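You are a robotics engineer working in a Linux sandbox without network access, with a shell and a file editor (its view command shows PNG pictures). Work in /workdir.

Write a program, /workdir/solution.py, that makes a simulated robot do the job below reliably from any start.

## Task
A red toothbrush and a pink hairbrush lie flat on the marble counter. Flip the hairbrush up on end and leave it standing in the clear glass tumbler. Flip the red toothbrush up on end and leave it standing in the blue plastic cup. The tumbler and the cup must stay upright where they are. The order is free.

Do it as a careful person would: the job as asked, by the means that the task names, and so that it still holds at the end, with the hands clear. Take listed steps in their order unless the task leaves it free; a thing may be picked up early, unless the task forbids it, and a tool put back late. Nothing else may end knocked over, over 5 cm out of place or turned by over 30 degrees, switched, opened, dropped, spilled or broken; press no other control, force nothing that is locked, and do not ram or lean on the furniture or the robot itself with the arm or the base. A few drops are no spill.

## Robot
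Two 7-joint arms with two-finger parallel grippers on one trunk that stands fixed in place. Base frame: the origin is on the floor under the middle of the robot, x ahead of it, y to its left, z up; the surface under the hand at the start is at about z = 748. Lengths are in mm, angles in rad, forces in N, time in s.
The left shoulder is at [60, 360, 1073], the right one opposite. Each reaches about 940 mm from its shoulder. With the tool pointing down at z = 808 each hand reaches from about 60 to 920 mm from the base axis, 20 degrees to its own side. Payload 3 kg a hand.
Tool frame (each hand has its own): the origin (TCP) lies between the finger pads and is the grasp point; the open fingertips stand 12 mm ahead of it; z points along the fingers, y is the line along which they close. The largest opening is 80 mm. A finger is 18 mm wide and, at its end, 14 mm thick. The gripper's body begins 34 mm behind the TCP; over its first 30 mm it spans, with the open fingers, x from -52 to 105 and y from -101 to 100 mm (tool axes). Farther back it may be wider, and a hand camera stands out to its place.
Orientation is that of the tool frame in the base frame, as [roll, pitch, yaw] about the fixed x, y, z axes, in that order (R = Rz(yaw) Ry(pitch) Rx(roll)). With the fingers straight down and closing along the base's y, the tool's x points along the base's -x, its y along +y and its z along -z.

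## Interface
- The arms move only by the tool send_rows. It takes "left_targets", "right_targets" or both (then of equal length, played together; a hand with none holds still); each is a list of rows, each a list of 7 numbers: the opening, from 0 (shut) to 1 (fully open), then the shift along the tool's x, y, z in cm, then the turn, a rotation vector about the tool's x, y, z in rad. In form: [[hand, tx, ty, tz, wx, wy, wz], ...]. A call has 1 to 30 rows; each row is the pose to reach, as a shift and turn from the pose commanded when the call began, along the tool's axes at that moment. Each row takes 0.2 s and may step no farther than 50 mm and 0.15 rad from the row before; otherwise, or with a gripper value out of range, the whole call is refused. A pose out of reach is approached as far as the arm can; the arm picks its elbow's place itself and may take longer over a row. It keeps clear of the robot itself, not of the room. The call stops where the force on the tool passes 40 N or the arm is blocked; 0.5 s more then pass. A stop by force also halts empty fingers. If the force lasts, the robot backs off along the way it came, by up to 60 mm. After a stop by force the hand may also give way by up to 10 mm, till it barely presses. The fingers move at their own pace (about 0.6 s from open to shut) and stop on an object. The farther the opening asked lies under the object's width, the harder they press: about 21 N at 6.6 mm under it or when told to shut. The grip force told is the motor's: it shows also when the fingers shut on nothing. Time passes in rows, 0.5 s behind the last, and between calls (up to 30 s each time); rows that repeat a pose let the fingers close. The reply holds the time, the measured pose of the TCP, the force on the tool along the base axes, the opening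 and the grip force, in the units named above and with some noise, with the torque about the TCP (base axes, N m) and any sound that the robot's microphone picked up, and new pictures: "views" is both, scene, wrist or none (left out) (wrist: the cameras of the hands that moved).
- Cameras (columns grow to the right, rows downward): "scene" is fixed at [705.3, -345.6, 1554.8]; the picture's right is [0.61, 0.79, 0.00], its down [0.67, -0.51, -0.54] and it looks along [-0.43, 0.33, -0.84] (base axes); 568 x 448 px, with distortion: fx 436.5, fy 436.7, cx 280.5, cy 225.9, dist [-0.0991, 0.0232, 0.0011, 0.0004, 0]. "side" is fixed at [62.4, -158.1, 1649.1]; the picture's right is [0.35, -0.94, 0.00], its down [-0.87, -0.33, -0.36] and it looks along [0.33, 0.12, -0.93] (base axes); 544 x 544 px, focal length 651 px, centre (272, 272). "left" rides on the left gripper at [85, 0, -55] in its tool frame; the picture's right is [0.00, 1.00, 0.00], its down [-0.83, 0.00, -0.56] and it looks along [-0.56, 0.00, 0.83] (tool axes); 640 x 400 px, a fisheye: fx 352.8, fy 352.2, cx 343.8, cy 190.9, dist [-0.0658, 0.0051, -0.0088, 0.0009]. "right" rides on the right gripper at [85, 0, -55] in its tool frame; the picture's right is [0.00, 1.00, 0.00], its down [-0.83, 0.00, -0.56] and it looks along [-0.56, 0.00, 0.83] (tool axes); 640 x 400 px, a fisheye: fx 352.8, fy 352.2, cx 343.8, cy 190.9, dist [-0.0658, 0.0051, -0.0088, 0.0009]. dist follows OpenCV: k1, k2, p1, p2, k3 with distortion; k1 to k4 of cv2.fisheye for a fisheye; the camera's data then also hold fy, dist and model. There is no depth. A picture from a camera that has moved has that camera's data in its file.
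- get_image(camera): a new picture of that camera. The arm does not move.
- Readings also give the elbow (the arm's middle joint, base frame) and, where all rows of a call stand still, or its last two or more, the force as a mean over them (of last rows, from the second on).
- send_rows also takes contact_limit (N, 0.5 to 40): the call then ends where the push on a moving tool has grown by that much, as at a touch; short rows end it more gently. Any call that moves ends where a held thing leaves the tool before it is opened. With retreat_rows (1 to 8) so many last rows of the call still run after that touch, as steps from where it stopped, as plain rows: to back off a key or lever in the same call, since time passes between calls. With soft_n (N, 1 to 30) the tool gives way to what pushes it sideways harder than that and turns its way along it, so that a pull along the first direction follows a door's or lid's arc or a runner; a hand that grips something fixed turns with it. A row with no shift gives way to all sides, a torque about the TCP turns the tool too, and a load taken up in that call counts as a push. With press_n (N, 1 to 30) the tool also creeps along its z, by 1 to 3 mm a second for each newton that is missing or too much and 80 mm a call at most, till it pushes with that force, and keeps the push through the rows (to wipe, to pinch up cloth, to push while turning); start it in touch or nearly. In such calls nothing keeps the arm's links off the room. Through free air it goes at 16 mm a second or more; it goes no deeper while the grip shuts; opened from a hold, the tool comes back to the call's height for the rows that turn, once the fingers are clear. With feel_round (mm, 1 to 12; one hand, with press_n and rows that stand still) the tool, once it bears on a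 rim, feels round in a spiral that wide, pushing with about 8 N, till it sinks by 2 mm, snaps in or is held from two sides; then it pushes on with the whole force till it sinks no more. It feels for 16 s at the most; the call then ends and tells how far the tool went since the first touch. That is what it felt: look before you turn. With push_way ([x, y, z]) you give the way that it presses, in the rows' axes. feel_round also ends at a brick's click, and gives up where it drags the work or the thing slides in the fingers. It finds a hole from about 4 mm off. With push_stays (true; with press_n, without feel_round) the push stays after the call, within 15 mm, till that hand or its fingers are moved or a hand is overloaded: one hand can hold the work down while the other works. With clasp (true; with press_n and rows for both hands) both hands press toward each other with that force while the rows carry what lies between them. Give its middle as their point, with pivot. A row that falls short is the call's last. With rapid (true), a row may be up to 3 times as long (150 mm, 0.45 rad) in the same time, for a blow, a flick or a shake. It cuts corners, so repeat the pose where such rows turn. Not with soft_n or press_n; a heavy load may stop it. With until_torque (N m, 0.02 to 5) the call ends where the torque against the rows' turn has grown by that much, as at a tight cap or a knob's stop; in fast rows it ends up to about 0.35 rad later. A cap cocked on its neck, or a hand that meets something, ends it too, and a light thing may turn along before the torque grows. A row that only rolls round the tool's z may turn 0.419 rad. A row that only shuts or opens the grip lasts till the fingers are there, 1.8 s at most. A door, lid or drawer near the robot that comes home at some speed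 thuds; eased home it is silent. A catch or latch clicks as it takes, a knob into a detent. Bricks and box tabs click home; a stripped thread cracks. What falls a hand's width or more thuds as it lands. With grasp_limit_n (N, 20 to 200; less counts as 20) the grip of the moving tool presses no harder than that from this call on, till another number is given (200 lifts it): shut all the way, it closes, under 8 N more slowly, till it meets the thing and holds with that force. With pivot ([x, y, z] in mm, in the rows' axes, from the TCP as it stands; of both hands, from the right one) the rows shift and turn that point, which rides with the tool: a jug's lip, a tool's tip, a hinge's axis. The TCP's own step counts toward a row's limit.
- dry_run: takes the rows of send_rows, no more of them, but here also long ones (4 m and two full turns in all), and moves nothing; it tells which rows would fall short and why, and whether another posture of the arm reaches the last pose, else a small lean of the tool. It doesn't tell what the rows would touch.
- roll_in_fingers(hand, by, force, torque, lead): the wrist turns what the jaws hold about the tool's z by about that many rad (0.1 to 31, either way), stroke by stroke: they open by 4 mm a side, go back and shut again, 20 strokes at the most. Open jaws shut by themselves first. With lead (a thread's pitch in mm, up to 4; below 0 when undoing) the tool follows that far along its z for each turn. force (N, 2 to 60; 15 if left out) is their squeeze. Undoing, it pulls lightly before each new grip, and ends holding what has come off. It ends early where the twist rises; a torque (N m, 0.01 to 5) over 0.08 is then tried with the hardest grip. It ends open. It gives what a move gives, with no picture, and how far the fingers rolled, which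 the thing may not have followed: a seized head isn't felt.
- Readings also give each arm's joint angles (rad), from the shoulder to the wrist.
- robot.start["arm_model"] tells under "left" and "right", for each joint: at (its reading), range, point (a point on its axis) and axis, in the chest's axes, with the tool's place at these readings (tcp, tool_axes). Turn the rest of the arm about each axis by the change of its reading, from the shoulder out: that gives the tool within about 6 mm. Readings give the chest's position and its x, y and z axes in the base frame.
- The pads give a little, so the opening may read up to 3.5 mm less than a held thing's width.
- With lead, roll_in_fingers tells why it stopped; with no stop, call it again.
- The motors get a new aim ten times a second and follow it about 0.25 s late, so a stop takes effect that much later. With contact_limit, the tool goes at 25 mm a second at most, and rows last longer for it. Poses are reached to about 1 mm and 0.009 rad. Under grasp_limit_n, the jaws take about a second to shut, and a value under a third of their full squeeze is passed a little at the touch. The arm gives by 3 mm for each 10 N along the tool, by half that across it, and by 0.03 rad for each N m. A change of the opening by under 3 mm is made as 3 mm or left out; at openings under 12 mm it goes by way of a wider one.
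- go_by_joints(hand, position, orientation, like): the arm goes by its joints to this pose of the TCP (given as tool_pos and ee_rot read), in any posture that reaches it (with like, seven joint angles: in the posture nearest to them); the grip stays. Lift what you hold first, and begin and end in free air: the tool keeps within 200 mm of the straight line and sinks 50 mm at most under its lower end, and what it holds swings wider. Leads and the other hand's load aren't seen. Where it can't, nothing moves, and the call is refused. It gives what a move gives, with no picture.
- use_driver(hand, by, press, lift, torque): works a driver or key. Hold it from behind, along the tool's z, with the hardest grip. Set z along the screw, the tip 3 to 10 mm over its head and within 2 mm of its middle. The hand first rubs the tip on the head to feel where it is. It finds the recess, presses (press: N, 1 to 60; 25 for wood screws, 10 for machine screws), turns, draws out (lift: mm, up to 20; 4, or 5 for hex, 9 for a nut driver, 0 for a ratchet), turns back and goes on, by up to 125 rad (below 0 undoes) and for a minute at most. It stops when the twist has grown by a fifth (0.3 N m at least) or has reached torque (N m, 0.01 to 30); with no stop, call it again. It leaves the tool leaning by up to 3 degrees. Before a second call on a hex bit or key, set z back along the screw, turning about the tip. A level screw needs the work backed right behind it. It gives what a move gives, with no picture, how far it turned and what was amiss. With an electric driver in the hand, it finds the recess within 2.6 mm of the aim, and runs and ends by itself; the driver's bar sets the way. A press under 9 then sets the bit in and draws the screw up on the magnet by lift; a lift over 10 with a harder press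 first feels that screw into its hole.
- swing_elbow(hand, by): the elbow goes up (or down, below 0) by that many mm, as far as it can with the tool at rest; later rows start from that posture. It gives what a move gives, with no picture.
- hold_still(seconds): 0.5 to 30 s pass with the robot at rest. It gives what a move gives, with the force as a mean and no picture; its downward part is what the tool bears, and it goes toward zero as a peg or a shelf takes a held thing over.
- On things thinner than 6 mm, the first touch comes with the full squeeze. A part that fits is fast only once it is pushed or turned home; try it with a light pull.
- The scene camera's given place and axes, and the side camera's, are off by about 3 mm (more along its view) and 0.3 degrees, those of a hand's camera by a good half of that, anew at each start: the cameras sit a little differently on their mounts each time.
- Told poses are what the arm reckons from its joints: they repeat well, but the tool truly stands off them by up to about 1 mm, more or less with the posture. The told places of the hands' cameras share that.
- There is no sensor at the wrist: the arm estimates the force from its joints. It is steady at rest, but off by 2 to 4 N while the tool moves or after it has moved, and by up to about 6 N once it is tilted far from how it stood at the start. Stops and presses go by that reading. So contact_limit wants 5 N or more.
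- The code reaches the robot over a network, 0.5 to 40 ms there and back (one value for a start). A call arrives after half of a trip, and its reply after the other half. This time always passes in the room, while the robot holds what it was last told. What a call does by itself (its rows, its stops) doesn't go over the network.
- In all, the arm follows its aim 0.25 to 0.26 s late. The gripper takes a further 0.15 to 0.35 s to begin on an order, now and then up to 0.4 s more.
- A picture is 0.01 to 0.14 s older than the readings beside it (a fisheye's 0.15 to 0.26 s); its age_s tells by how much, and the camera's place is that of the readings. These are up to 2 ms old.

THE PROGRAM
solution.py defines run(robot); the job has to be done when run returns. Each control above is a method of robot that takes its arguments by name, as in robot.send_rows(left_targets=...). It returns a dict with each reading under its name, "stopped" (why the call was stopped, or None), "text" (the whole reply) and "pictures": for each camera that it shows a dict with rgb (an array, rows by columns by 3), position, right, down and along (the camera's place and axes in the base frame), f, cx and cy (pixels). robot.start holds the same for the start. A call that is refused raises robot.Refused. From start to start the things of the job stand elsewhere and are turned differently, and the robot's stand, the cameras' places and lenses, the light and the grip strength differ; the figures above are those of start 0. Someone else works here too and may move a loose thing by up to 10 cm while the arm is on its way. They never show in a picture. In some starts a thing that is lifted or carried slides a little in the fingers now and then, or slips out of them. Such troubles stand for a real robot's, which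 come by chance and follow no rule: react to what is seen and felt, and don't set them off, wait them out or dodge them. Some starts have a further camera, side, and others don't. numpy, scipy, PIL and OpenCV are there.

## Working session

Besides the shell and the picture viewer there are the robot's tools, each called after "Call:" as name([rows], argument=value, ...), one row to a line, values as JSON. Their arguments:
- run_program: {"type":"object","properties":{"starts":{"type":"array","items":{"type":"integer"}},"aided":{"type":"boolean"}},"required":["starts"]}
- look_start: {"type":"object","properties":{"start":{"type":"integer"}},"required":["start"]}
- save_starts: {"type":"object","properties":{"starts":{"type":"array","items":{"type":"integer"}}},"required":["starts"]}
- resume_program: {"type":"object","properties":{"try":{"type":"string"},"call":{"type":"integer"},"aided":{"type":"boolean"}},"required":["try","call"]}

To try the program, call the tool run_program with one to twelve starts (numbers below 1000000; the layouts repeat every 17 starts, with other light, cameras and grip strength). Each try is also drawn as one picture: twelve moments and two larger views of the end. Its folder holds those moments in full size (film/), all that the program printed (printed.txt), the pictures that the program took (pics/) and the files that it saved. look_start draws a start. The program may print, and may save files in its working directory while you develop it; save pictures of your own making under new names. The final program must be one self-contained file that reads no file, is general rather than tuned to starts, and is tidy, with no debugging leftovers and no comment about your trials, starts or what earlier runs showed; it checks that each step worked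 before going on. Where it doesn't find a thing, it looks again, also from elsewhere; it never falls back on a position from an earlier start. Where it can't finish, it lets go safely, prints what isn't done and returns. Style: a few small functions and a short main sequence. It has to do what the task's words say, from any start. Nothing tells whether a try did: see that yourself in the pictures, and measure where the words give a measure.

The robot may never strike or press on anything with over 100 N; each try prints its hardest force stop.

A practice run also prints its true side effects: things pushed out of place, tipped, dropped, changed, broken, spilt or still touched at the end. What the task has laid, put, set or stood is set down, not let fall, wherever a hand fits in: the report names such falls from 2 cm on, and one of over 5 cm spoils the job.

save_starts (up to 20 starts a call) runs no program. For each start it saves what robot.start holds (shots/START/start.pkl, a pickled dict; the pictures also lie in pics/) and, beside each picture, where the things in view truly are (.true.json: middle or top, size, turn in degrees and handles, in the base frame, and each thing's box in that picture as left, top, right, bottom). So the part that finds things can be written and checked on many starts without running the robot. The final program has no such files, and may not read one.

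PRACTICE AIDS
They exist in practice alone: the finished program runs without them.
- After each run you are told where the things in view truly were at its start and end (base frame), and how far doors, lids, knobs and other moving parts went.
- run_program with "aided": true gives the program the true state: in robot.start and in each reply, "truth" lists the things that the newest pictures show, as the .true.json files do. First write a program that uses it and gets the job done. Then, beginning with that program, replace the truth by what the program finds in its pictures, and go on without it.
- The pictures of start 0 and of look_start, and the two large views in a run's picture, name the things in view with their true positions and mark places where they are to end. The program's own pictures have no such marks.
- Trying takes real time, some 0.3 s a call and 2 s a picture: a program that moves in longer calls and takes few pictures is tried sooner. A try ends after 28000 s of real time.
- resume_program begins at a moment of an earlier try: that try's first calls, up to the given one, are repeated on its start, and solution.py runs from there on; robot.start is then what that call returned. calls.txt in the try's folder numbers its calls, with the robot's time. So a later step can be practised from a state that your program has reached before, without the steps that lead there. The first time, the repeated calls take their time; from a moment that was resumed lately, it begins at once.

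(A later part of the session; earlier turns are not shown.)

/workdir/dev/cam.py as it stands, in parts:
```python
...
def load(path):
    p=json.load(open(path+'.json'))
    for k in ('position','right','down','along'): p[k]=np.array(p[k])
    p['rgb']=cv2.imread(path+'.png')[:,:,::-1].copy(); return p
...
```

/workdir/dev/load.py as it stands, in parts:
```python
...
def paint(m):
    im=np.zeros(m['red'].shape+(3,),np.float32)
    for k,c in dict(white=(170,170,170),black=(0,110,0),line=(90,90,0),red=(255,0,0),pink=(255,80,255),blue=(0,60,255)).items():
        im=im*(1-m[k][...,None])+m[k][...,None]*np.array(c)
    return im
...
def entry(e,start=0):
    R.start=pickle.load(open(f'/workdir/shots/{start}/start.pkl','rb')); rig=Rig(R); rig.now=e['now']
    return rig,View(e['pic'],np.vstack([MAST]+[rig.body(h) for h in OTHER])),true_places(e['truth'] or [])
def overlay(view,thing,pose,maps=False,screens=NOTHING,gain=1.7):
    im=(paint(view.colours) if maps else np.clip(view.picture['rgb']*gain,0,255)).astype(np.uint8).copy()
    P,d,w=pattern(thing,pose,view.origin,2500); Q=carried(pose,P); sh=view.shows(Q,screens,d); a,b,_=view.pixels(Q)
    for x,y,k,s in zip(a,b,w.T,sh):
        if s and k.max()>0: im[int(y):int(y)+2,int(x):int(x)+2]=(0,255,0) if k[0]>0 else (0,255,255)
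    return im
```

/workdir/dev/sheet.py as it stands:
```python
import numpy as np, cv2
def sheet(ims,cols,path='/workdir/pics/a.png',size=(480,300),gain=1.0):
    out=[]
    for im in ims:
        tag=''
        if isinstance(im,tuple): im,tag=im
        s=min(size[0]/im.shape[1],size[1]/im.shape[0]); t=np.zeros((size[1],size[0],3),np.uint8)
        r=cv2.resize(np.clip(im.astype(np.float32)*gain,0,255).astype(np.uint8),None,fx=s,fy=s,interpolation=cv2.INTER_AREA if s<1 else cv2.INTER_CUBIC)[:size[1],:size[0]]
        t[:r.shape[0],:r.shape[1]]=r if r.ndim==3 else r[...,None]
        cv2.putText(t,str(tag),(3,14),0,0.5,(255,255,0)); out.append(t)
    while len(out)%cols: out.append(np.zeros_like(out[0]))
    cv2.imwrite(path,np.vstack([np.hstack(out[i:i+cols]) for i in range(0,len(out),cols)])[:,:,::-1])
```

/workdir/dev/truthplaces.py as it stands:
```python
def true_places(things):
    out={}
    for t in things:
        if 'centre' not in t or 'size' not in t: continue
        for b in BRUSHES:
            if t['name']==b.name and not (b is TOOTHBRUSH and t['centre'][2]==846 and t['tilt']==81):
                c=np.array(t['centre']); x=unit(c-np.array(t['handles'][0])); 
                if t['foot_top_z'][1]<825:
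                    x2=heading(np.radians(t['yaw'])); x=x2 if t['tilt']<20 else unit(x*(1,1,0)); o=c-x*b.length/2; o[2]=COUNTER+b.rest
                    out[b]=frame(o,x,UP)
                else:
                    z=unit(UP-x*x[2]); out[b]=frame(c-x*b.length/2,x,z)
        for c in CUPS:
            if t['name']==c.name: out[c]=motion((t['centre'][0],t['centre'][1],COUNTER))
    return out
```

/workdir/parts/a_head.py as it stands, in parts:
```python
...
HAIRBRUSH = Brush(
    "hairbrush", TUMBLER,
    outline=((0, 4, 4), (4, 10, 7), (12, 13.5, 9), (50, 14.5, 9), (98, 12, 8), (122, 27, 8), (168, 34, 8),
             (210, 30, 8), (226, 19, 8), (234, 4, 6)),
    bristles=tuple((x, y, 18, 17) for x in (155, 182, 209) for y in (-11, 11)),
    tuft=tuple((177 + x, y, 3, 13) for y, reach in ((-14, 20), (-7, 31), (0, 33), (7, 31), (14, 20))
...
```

Call:
run_program(starts=[0,3,16,8], aided=true)

```text
start 0: the program ran to its end; ended at 314 s after 224 calls; force stops 0; side effects: none; picture: runs/013_start0/film.png
truly, at the start (base frame, mm): hairbrush middle [401.0, 42.0, 768.0], turned -18.0 degrees; tumbler top [442.0, -230.0, 760.0], turned -19.0 degrees; toothbrush middle [323.0, -176.0, 756.0], turned -66.0 degrees; beaker top [551.0, -220.0, 752.0], turned -90.0 degrees; tumbler middle [442.0, -230.0, 794.0], turned -19.0 degrees; plastic cup middle [551.0, -220.0, 798.0], turned -90.0 degrees; blue cloth middle [609.0, -434.0, 749.0], its own corners [[462.0, -579.0, 749.0], [743.0, -581.0, 749.0], [751.0, -298.0, 749.0], [470.0, -295.0, 749.0]], 100% lying open; top vanity drawer middle [498.0, -283.0, 653.0], slid to 0.0 (shut 0.0, open 575.0)
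truly, at the end (base frame, mm): hairbrush middle [458.0, -254.0, 865.0], turned -52.0 degrees; tumbler top [442.0, -230.0, 760.0], turned -19.0 degrees; toothbrush middle [551.0, -238.0, 838.0], turned -86.0 degrees; beaker top [551.0, -220.0, 752.0], turned -90.0 degrees
truly, parts that move: top vanity drawer slides from 0 (shut) to 575 (open) mm: 0 at the start, 0 to 0 on the way, 0 at the end; second vanity drawer slides from 0 (shut) to 575 (open) mm: 0 at the start, 0 to 0 on the way, 0 at the end; socket switch turns from -7 (shut) to 7 (open) degrees: -7 at the start, -7 to -7 on the way, -7 at the end; soap pump bottle pump slides from 0 (shut) to 13 (open) mm: -0 at the start, -0 to -0 on the way, -0 at the end; spray bottle trigger turns from 0 (shut) to 20 (open) degrees: -0 at the start, -0 to -0 on the way, -0 at the end; third vanity drawer slides from 0 (shut) to 575 (open) mm: 0 at the start, 0 to 0 on the way, 0 at the end
Setback: the tumbler could not be made out.
Setback: the tumbler could not be made out.
Setback: the hairbrush could not be made out in the fingers.
Done: the toothbrush stands in the plastic cup.
Done: the hairbrush stands in the tumbler.

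start 3: the program ran to its end; ended at 148 s after 107 calls; force stops 0; side effects: none; picture: runs/013_start3/film.png
truly, at the start (base frame, mm): hairbrush middle [323.0, 138.0, 768.0], turned -78.0 degrees; tumbler top [463.0, 116.0, 760.0], turned 129.0 degrees; toothbrush middle [384.0, -161.0, 756.0], turned 26.0 degrees; beaker top [387.0, -355.0, 752.0], turned 45.0 degrees; plastic cup middle [387.0, -355.0, 798.0], turned 45.0 degrees; socket switch middle [670.0, -535.0, 1147.0], turned to -7.0 degrees (shut -7.0, open 7.0); tumbler middle [463.0, 116.0, 794.0], turned 129.0 degrees; blue cloth middle [659.0, -384.0, 749.0], its own corners [[512.0, -529.0, 749.0], [793.0, -531.0, 749.0], [801.0, -248.0, 749.0], [520.0, -245.0, 749.0]], 100% lying open; top vanity drawer middle [548.0, -233.0, 653.0], slid to 0.0 (shut 0.0, open 575.0); soap pump bottle pump middle [947.0, -10.0, 906.0], slid to -0.0 (shut 0.0, open 13.0); spray bottle trigger middle [883.0, -467.0, 973.0], turned to -0.0 degrees (shut 0.0, open 20.0)
truly, at the end (base frame, mm): hairbrush middle [455.0, 88.0, 865.0], turned -107.0 degrees; tumbler top [463.0, 116.0, 760.0], turned 129.0 degrees; toothbrush middle [385.0, -376.0, 842.0], turned -89.0 degrees; beaker top [387.0, -355.0, 752.0], turned 45.0 degrees; plastic cup middle [387.0, -355.0, 798.0], turned 45.0 degrees
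truly, parts that move: socket switch turns from -7 (shut) to 7 (open) degrees: -7 at the start, -7 to -7 on the way, -7 at the end; top vanity drawer slides from 0 (shut) to 575 (open) mm: 0 at the start, 0 to 0 on the way, 0 at the end; soap pump bottle pump slides from 0 (shut) to 13 (open) mm: -0 at the start, -0 to -0 on the way, -0 at the end; spray bottle trigger turns from 0 (shut) to 20 (open) degrees: -0 at the start, -0 to -0 on the way, -0 at the end; second vanity drawer slides from 0 (shut) to 575 (open) mm: 0 at the start, 0 to 0 on the way, 0 at the end; third vanity drawer slides from 0 (shut) to 575 (open) mm: 0 at the start, 0 to 0 on the way, 0 at the end
Done: the toothbrush stands in the plastic cup.
Done: the hairbrush stands in the tumbler.

start 16: the program ran to its end; ended at 182 s after 140 calls; force stops 0; side effects: none; picture: runs/013_start16/film.png
truly, at the start (base frame, mm): hairbrush middle [574.0, 280.0, 768.0], turned 88.0 degrees; tumbler top [440.0, -10.0, 760.0], turned -158.0 degrees; toothbrush middle [472.0, -399.0, 756.0], turned -58.0 degrees; beaker top [625.0, 0.0, 752.0], turned 146.0 degrees; plastic cup middle [625.0, 0.0, 798.0], turned 146.0 degrees; tumbler middle [440.0, -10.0, 794.0], turned -158.0 degrees
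truly, at the end (base frame, mm): hairbrush middle [465.0, 5.0, 865.0], turned 37.0 degrees; toothbrush middle [640.0, -10.0, 838.0], turned -35.0 degrees; beaker top [625.0, 0.0, 752.0], turned 146.0 degrees
truly, parts that move: top vanity drawer slides from 0 (shut) to 575 (open) mm: 0 at the start, 0 to 0 on the way, 0 at the end; soap pump bottle pump slides from 0 (shut) to 13 (open) mm: -0 at the start, -0 to -0 on the way, -0 at the end; second vanity drawer slides from 0 (shut) to 575 (open) mm: 0 at the start, 0 to 0 on the way, 0 at the end; third vanity drawer slides from 0 (shut) to 575 (open) mm: 0 at the start, 0 to 0 on the way, 0 at the end; pop-up drain stopper slides from 0 (shut) to 10 (open) mm: -0 at the start, -0 to -0 on the way, -0 at the end
Setback: the right arm was stopped: stopped (right hand): the held thing left the tool; the commanded pose is now the measured one.
Setback: the hairbrush slipped out of the fingers.
Done: the toothbrush stands in the plastic cup.
Done: the hairbrush stands in the tumbler.

start 8: the program ran to its end; ended at 114 s after 87 calls; force stops 0; side effects: none; picture: runs/013_start8/film.png
truly, at the start (base frame, mm): hairbrush middle [294.0, 583.0, 768.0], turned -104.0 degrees; tumbler top [425.0, 282.0, 760.0], turned -25.0 degrees; toothbrush middle [240.0, -190.0, 756.0], turned -87.0 degrees; beaker top [303.0, 165.0, 752.0], turned -159.0 degrees; plastic cup middle [303.0, 165.0, 798.0], turned -159.0 degrees; soap pump bottle pump middle [897.0, -11.0, 906.0], slid to -0.0 (shut 0.0, open 13.0); lid middle [895.0, -135.0, 949.0], turned -80.0 degrees; tumbler middle [425.0, 282.0, 794.0], turned -25.0 degrees; towel ring middle [156.0, 735.0, 604.0], turned to 0.0 degrees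 (shut 0.0, open 100.0); bar of soap middle [785.0, -150.0, 772.0], turned -81.0 degrees; soap dish middle [785.0, -150.0, 760.0], turned -85.0 degrees
truly, at the end (base frame, mm): hairbrush middle [416.0, 254.0, 865.0], turned -106.0 degrees; tumbler top [425.0, 282.0, 760.0], turned -25.0 degrees; toothbrush middle [286.0, 158.0, 838.0], turned -161.0 degrees; beaker top [303.0, 165.0, 752.0], turned -159.0 degrees; tumbler middle [425.0, 282.0, 794.0], turned -25.0 degrees
truly, parts that move: soap pump bottle pump slides from 0 (shut) to 13 (open) mm: -0 at the start, -0 to -0 on the way, -0 at the end; towel ring turns from 0 (shut) to 100 (open) degrees: 0 at the start, 0 to 0 on the way, 0 at the end; top vanity drawer slides from 0 (shut) to 575 (open) mm: 0 at the start, 0 to 0 on the way, 0 at the end; second vanity drawer slides from 0 (shut) to 575 (open) mm: 0 at the start, 0 to 0 on the way, 0 at the end; third vanity drawer slides from 0 (shut) to 575 (open) mm: 0 at the start, 0 to 0 on the way, 0 at the end
Done: the toothbrush stands in the plastic cup.
Done: the hairbrush stands in the tumbler.
```

```bash
cd /workdir; grep -v '  survey' runs/013_start0/trace.txt | cut -c1-150; echo; grep -v '  survey' runs/013_start16/trace.txt | cut -c1-150; grep -h -E 'held|insert |let_go|refused|posture|stopped' runs/013_start{3,8}/trace.txt | cut -c1-150
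```

```text
   4.3 SURVEY missing [] cpu 5.5
   4.3 PLAN hairbrush right stand cost 7.3 d 168 tilt -0 side 1 toward -72 cpu 3.7
  17.0  watcher at [  2. 524. 436.] cpu 0.1
  22.4    aim m0.84 s1.0 d3 err [ 3.  1.  0.  2. -0.  0.]
  24.0    aim m0.52 s1.0 d2 err [ 2. -1.  0.  2. -1.  0.]
  29.4  pick None w 67.5
  35.2    insert tumbl NO n5 m0.23 s1.0 e-0.01 [ 442. -229.  748.]  d4 err [-0.  1.]
  35.2 Setback: the tumbler could not be made out.
  46.3  lay_back None w 67.5
  51.2    let_go hairb OK n9 m0.90 s1.0 e0.73 [291.  81. 757.] [ 0.95 -0.32  0.  ] d445 err [2. 2. 0. 1. 1. 0.]
  59.7 SURVEY missing [] cpu 1.3
  59.7 PLAN hairbrush right stand cost 7.6 d 170 tilt 8 side 1 toward -72 cpu 3.0
  67.4  watcher at [  1. 524. 436.] cpu 0.2
  73.2    aim m0.80 s1.0 d4 err [1. 3. 0. 1. 1. 0.]
  74.8    aim m0.45 s1.0 d3 err [ 2. -0.  0.  2. -0.  0.]
  80.2  pick None w 67.5
  85.9    insert tumbl NO n5 m0.24 s1.0 e-0.00 [ 443. -228.  748.]  d4 err [1. 2.]
  85.9 Setback: the tumbler could not be made out.
  96.9  lay_back None w 67.5
 101.9    let_go hairb OK n9 m0.86 s1.0 e0.68 [291.  78. 757.] [ 0.96 -0.3   0.  ] d445 err [2. 2. 0. 1. 1. 0.]
 110.5 SURVEY missing [] cpu 1.3
 110.5 PLAN hairbrush left stand cost 7.8 d 168 tilt -0 side 1 toward -18 cpu 2.7
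 119.0  watcher at [ 122. -204.  387.] cpu 0.2
 125.3    aim m0.84 s1.0 d7 err [ 3. -3.  0.  2. -5.  0.]
 126.9    aim m0.53 s1.0 d2 err [ 2. -5.  0.  2. -5.  0.]
 132.3  pick None w 67.5
 138.6    insert tumbl OK n1 m0.50 s0.9 e0.11 [ 443. -229.  748.]  d3 err [1. 1.]
 138.6    held m0.23 s1.0 e-0.03 butt [-0.9  2.  -4.4] deg [ 1.  -0.7 -0.5] err [ -4.   1.   2.  29. -13.   1.]
 138.6 Setback: the hairbrush could not be made out in the fingers.
 150.7  lay_back None w 67.5
 155.4    let_go hairb OK n9 m0.85 s1.0 e0.73 [291.  75. 757.] [ 0.95 -0.31  0.  ] d428 err [ 3. -3.  0.  2. -4.  0.]
 166.0 SURVEY missing [] cpu 1.2
 166.0 PLAN hairbrush right stand cost 7.9 d 166 tilt -8 side 1 toward -54 cpu 2.9
 174.2  watcher at [203. 339. 365.] cpu 0.1
 180.1    aim m0.87 s1.0 d4 err [-1.  2.  0. -1.  2.  0.]
 181.6    aim m0.67 s0.9 d3 err [ 0.  0.  0.  0. -0.  0.]
 187.0  pick None w 67.5
 192.6    insert tumbl OK n5 m0.38 s1.0 e0.05 [ 446. -227.  748.]  d5 err [4. 3.]
 192.6    held m0.58 s1.0 e0.51 butt [ 0.3  1.6 -3.2] deg [-2.3 -1.1 -0.6] err [ -1.   5.   0.  16. -22.  -1.]
 198.7    insert tumbl OK n5 m0.38 s0.9 e0.04 [ 446. -227.  748.]  d5 err [4. 3.]
 198.7    held m0.63 s1.0 e0.52 butt [0.8 0.5 2.5] deg [ 0.6  0.5 -0.2] err [ -0.   8.   1.  14. -23.  -3.]
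 203.8  insert True w 67.5
 208.8    let_go hairb OK n1 m0.85 s1.0 e0.80 [ 425. -208.  763.] [ 0.35 -0.45  0.82] d28 err [ -2.   6.   3.  17. -19. -15.]
 220.7 SURVEY missing [] cpu 1.9
 220.7 PLAN toothbrush left shift cost 5.2 d 87 tilt 10 side 1 toward -67 cpu 1.5
 230.6    aim m0.93 s0.8 d6 err [-0. -5.  0. -1. -5.  0.]
 232.2    aim m0.84 s0.9 d1 err [ 0. -5.  0. -2. -6.  0.]
 236.8  pick None w 11.8
 240.3  shift None w 11.8
 245.2    let_go tooth OK n2 m0.85 s1.0 e0.68 [242. -49. 753.] [ 0.41 -0.91  0.  ] d2 err [ 2. -3.  0. -1. -4.  0.]
 259.0 SURVEY missing [] cpu 1.9
 259.0 PLAN toothbrush left stand cost 10.7 d 140 tilt 10 side -1 toward -90 cpu 2.8
 264.0  watcher at [ -94. -169.  570.] cpu 0.2
 269.0    aim m0.95 s0.7 d3 err [1. 4. 0. 1. 4. 0.]
 270.5    aim m0.94 s0.7 d2 err [2. 2. 0. 1. 2. 0.]
 275.5  pick None w 7.7
 282.2    insert plast OK n1 m0.71 s1.0 e0.18 [ 554. -219.  748.]  d4 err [3. 1.]
 282.2    held m0.72 s1.0 e0.89 butt [0.8 2.3 2.7] deg [ 2.6  1.5 -0.4] err [ -0.   7.   1.   3. -16.  -1.]
 287.5    insert plast OK n1 m0.71 s0.8 e0.15 [ 554. -220.  748.]  d4 err [ 3. -0.]
 287.5    held m0.64 s1.0 e0.64 butt [-0.4  0.5  3.2] deg [-0.6  2.  -0.1] err [  1.  10.   1.   1. -19.  -2.]
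 291.7  insert True w 7.7
 296.8    let_go tooth OK n8 m0.44 s1.0 e0.11 [ 552. -198.  754.] [ 0.01 -0.48  0.88] d15 err [  6.   4.   4.  -3. -16.  -5.]
 313.7 SURVEY missing [] cpu 3.4
 313.7 Done: the toothbrush stands in the plastic cup.
 313.7 Done: the hairbrush stands in the tumbler.

  13.9 SURVEY missing [] cpu 5.5
  13.9 PLAN toothbrush right stand cost 12.1 d 128 tilt 0 side -1 toward 126 cpu 0.4
  19.4  watcher at [143. 256. 317.] cpu 0.3
  23.6    aim m0.86 s0.7 d2 err [-1. -1.  0. -1. -1.  0.]
  25.2    aim m0.89 s0.7 d2 err [-3.  0.  0. -2.  1.  0.]
  29.8  pick None w 8.2
  33.6    stopped go_by_joints stopped (right hand): the held thing left the tool; the commanded pose is now the measured one
  33.6    posture off [ 0.11 -0.32 -0.33  0.39 -0.21 -0.32  0.92]
  34.6 Setback: the right arm was stopped: stopped (right hand): the held thing left the tool; the commanded pose is now the measured one.
  39.5    let_go tooth OK n9 m0.82 s1.0 e0.53 [ 417. -282.  753.] [1.   0.07 0.  ] d227 err [ 2. -0.  0.  2. -0.  0.]
  49.7 SURVEY missing [] cpu 1.2
  49.7 PLAN toothbrush right stand cost 9.5 d 142 tilt 20 side 1 toward -36 cpu 1.8
  57.2  watcher at [150. 249. 317.] cpu 0.2
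  65.4    aim m0.89 s0.9 d4 err [2. 1. 0. 2. 2. 0.]
  67.0    aim m0.74 s1.0 d2 err [4. 0. 0. 4. 0. 0.]
  71.6  pick None w 8.2
  78.2    insert plast OK n1 m0.90 s1.0 e0.38 [624.  -2. 748.]  d2 err [-1. -2.]
  78.2    held m0.72 s1.0 e0.88 butt [ 0.7 -0.2 -3. ] deg [ 0.8 -0.7  0.3] err [-2.  2.  5. 11. -8.  4.]
  83.6    insert plast OK n1 m0.87 s0.9 e0.33 [623.  -1. 748.]  d1 err [-2. -1.]
  83.6    held m0.64 s0.9 e0.68 butt [ 1.4  0.8 -1.6] deg [ 0.5 -0.9 -0.1] err [-0.  2.  6. 11. -8.  5.]
  87.9  insert True w 8.2
  93.5    let_go tooth OK n1 m0.74 s1.0 e0.55 [609.  12. 758.] [ 0.38 -0.27  0.88] d14 err [-1.  2.  8. 11. -8.  0.]
 102.6 SURVEY missing [] cpu 1.1
 102.6 PLAN hairbrush left stand cost 7.4 d 168 tilt -0 side 1 toward 36 cpu 1.6
 109.5  watcher at [ 151. -248.  309.] cpu 0.3
 114.5    aim m0.93 s1.0 d1 err [ 1. -2.  0. -0. -2.  0.]
 115.9    aim m0.89 s1.0 d2 err [ 0.  0.  0. -0.  0.  0.]
 121.3  pick None w 67.3
 121.3    stopped send_rows stopped in row 6 (left hand): the held thing left the tool; the commanded pose is now the measured one
 123.1 Setback: the hairbrush slipped out of the fingers.
 128.3    let_go hairb OK n2 m0.85 s1.0 e0.54 [529. 164. 757.] [-0.01  1.    0.  ] d51 err [-4. -1.  0. -2. -1.  0.]
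 135.8 SURVEY missing [] cpu 1.1
 135.8 PLAN hairbrush left stand cost 7.4 d 168 tilt -0 side 1 toward 36 cpu 1.6
 142.4  watcher at [ 150. -249.  309.] cpu 0.2
 147.4    aim m0.92 s1.0 d1 err [-2. -1.  0. -0. -1.  0.]
 149.0    aim m0.89 s1.0 d2 err [-2. -0.  0.  1. -0.  0.]
 154.5  pick None w 67.3
 160.5    insert tumbl OK n1 m0.48 s1.0 e0.12 [438.  -8. 748.]  d4 err [-2.  2.]
 160.5    held m0.62 s1.0 e0.64 butt [ 0.9 -0.5 -8.6] deg [-1.1 -3.   0.1] err [-12.   1.  -1.  23.  16.  -1.]
 166.3    insert tumbl OK n1 m0.47 s0.9 e0.10 [437.  -8. 748.]  d5 err [-3.  2.]
 166.3    held m0.63 s1.0 e0.70 butt [-1.2 -0.3 -1.8] deg [-0.4 -0.6  0.2] err [-9.  2. -1. 22. 16. -4.]
 171.4  insert True w 67.3
 176.2    let_go hairb OK n1 m0.80 s1.0 e0.84 [418. -28. 764.] [0.44 0.33 0.83] d22 err [ -6.  -4.   5.  15.  15. -11.]
 182.3 SURVEY missing [] cpu 0.9
 182.3 Done: the toothbrush stands in the plastic cup.
 182.3 Done: the hairbrush stands in the tumbler.
  38.9    insert plast OK n5 m0.67 s1.0 e0.22 [ 384. -353.  748.]  d6 err [-3.  2.]
  38.9    held m0.58 s1.0 e0.54 butt [ 4.4 -2.4  1.5] deg [-1.7  0.4  0.9] err [ -2.   9.   1.   1. -14.  -1.]
  45.2    insert plast OK n1 m0.75 s0.9 e0.18 [ 384. -353.  748.]  d6 err [-3.  2.]
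  45.2    held m0.69 s0.9 e0.65 butt [ 3.6  2.5 -2.2] deg [ 2.9 -1.1 -0.9] err [ -0.   7.   5.   2. -14.   3.]
  49.6  insert True w 6.8
  55.0    let_go tooth OK n1 m0.64 s1.0 e0.43 [ 386. -346.  757.] [-0.01 -0.36  0.93] d3 err [  1.   6.   7.   0. -13.   1.]
  95.3    let_go hairb OK n2 m0.92 s0.5 e0.40 [354. 249. 757.] [-0.28 -0.96  0.  ] d6 err [ 3.  2.  0. -6.  5.  0.]
 124.1    insert tumbl OK n1 m0.44 s1.0 e0.12 [462. 115. 748.]  d2 err [-1. -1.]
 124.1    held m0.45 s0.9 e0.37 butt [ 2.2 -2.4 -1.4] deg [-4.5 -0.9  0.3] err [  1.   5.   1. -10. -26.  -1.]
 129.9    insert tumbl OK n5 m0.39 s0.9 e0.07 [462. 115. 748.]  d2 err [-1. -1.]
 129.9    held m0.41 s1.0 e0.30 butt [0.6 0.1 0.6] deg [-1.1  0.1 -0.1] err [  2.   6.   2. -11. -25.  -1.]
 135.3  insert True w 67.3
 140.3    let_go hairb OK n8 m0.67 s1.0 e0.67 [472. 142. 761.] [-0.17 -0.54  0.82] d29 err [  1.   6.   1.  -5. -25. -17.]
  38.0    insert plast OK n1 m0.84 s1.0 e0.12 [303. 168. 748.]  d3 err [0. 3.]
  38.0    held m0.66 s1.0 e0.53 butt [-0.6  0.8 -0.8] deg [ 1.4 -0.8 -0. ] err [  5.   2.  -1. -11.  -5.  -2.]
  43.3    insert plast OK n1 m0.84 s0.9 e0.10 [303. 168. 748.]  d3 err [0. 3.]
  43.3    held m0.71 s0.9 e0.57 butt [ 0.9  0.3 -0. ] deg [ 1.  -0.1 -0.1] err [ 4.  0.  0. -9. -4. -1.]
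  47.4  insert True w 7.8
  52.3    let_go tooth OK n8 m0.54 s0.5 e0.10 [308. 201. 740.] [-0.26 -0.38  0.89] d35 err [-12.  28. -11.   9. -15. -17.]
  90.8    insert tumbl OK n1 m0.60 s1.0 e0.14 [426. 281. 748.]  d2 err [ 1. -1.]
  90.8    held m0.49 s0.9 e0.41 butt [ 3.9  1.7 -8.1] deg [ 0.  -2.9 -0.5] err [  2.  -3.   4.  -9. -24.   4.]
  96.5    insert tumbl OK n1 m0.61 s0.9 e0.13 [426. 281. 748.]  d1 err [ 1. -1.]
  96.5    held m0.52 s1.0 e0.45 butt [-1.7  1.3  8.5] deg [-1.   2.5 -0.3] err [  7.   5.   2. -10. -26.  -3.]
 101.2  insert True w 67.5
 106.2    let_go hairb OK n8 m0.59 s1.0 e0.56 [431. 309. 766.] [-0.15 -0.54  0.83] d23 err [  0.   6.   6.  -4. -22. -10.]
```

View /workdir/runs/013_start0/film.png

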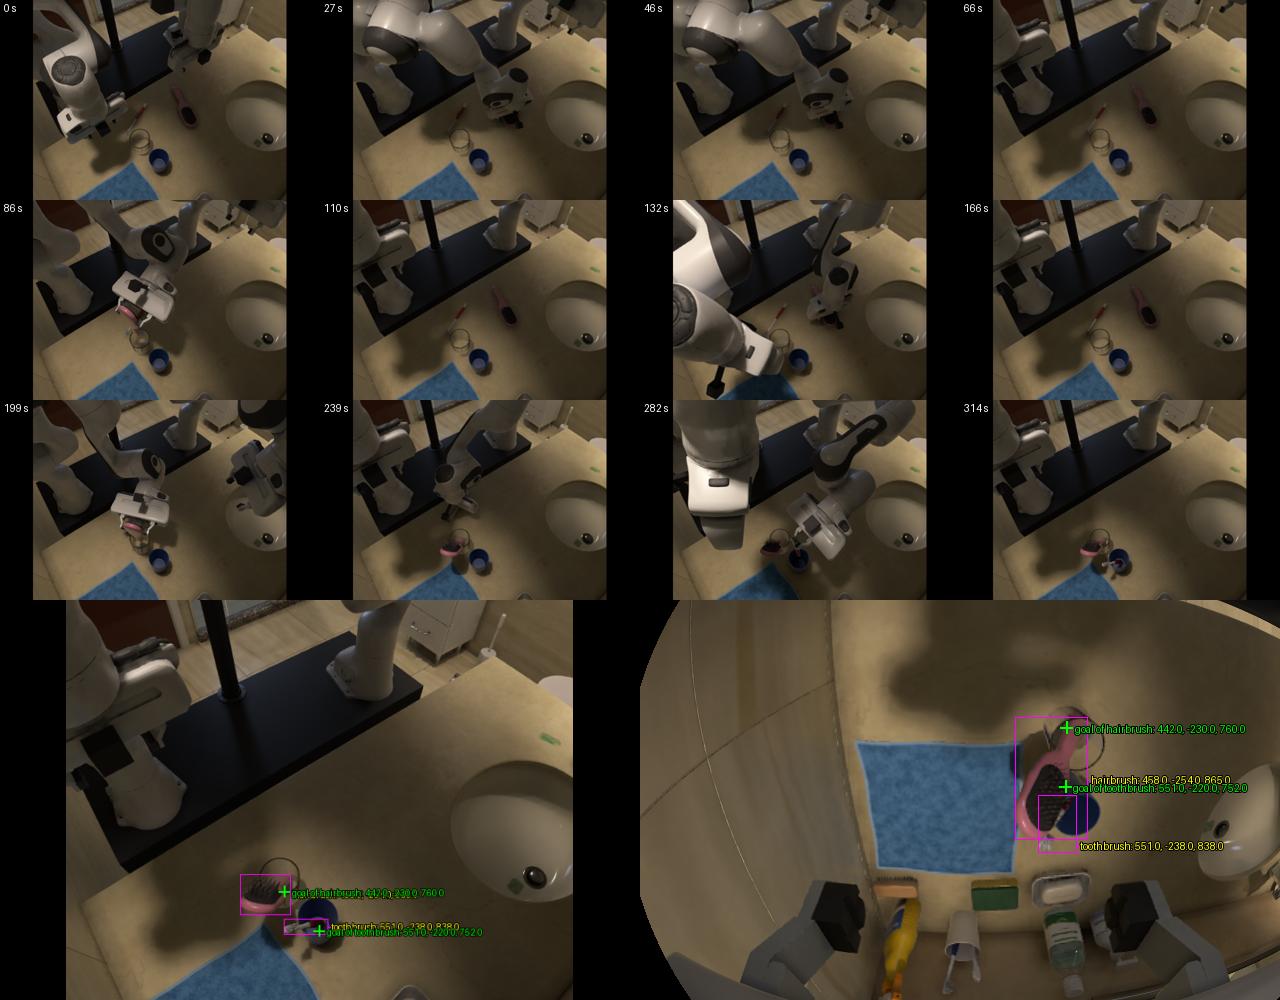

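```bash
cd /workdir && export OMP_NUM_THREADS=1 OPENBLAS_NUM_THREADS=1; python - <<'E'
exec(open('/workdir/dev/load.py').read())
ims=[]
for run,st,clock in (('013_start0',0,138.6),('013_start0',0,35.2),('013_start3',3,124.1)):
    L=pickle.load(open(f'runs/{run}/log.pkl','rb'))
    E=[e for e in L if abs(e['now']['clock']-clock)<0.06 and e['tag']=='insert']
    for e in E[:2]:
        rig,v,pl=entry(e,st); pose=E[-1].get('held',None)
        ims+=[(v.picture['rgb']*1.6,f'{run} {e["cam"]}'),overlay(v,HAIRBRUSH,pose,maps=True) if pose is not None else paint(v.colours)]
sheet(ims,4,size=(450,281))
E
```

```text
(no output)
```

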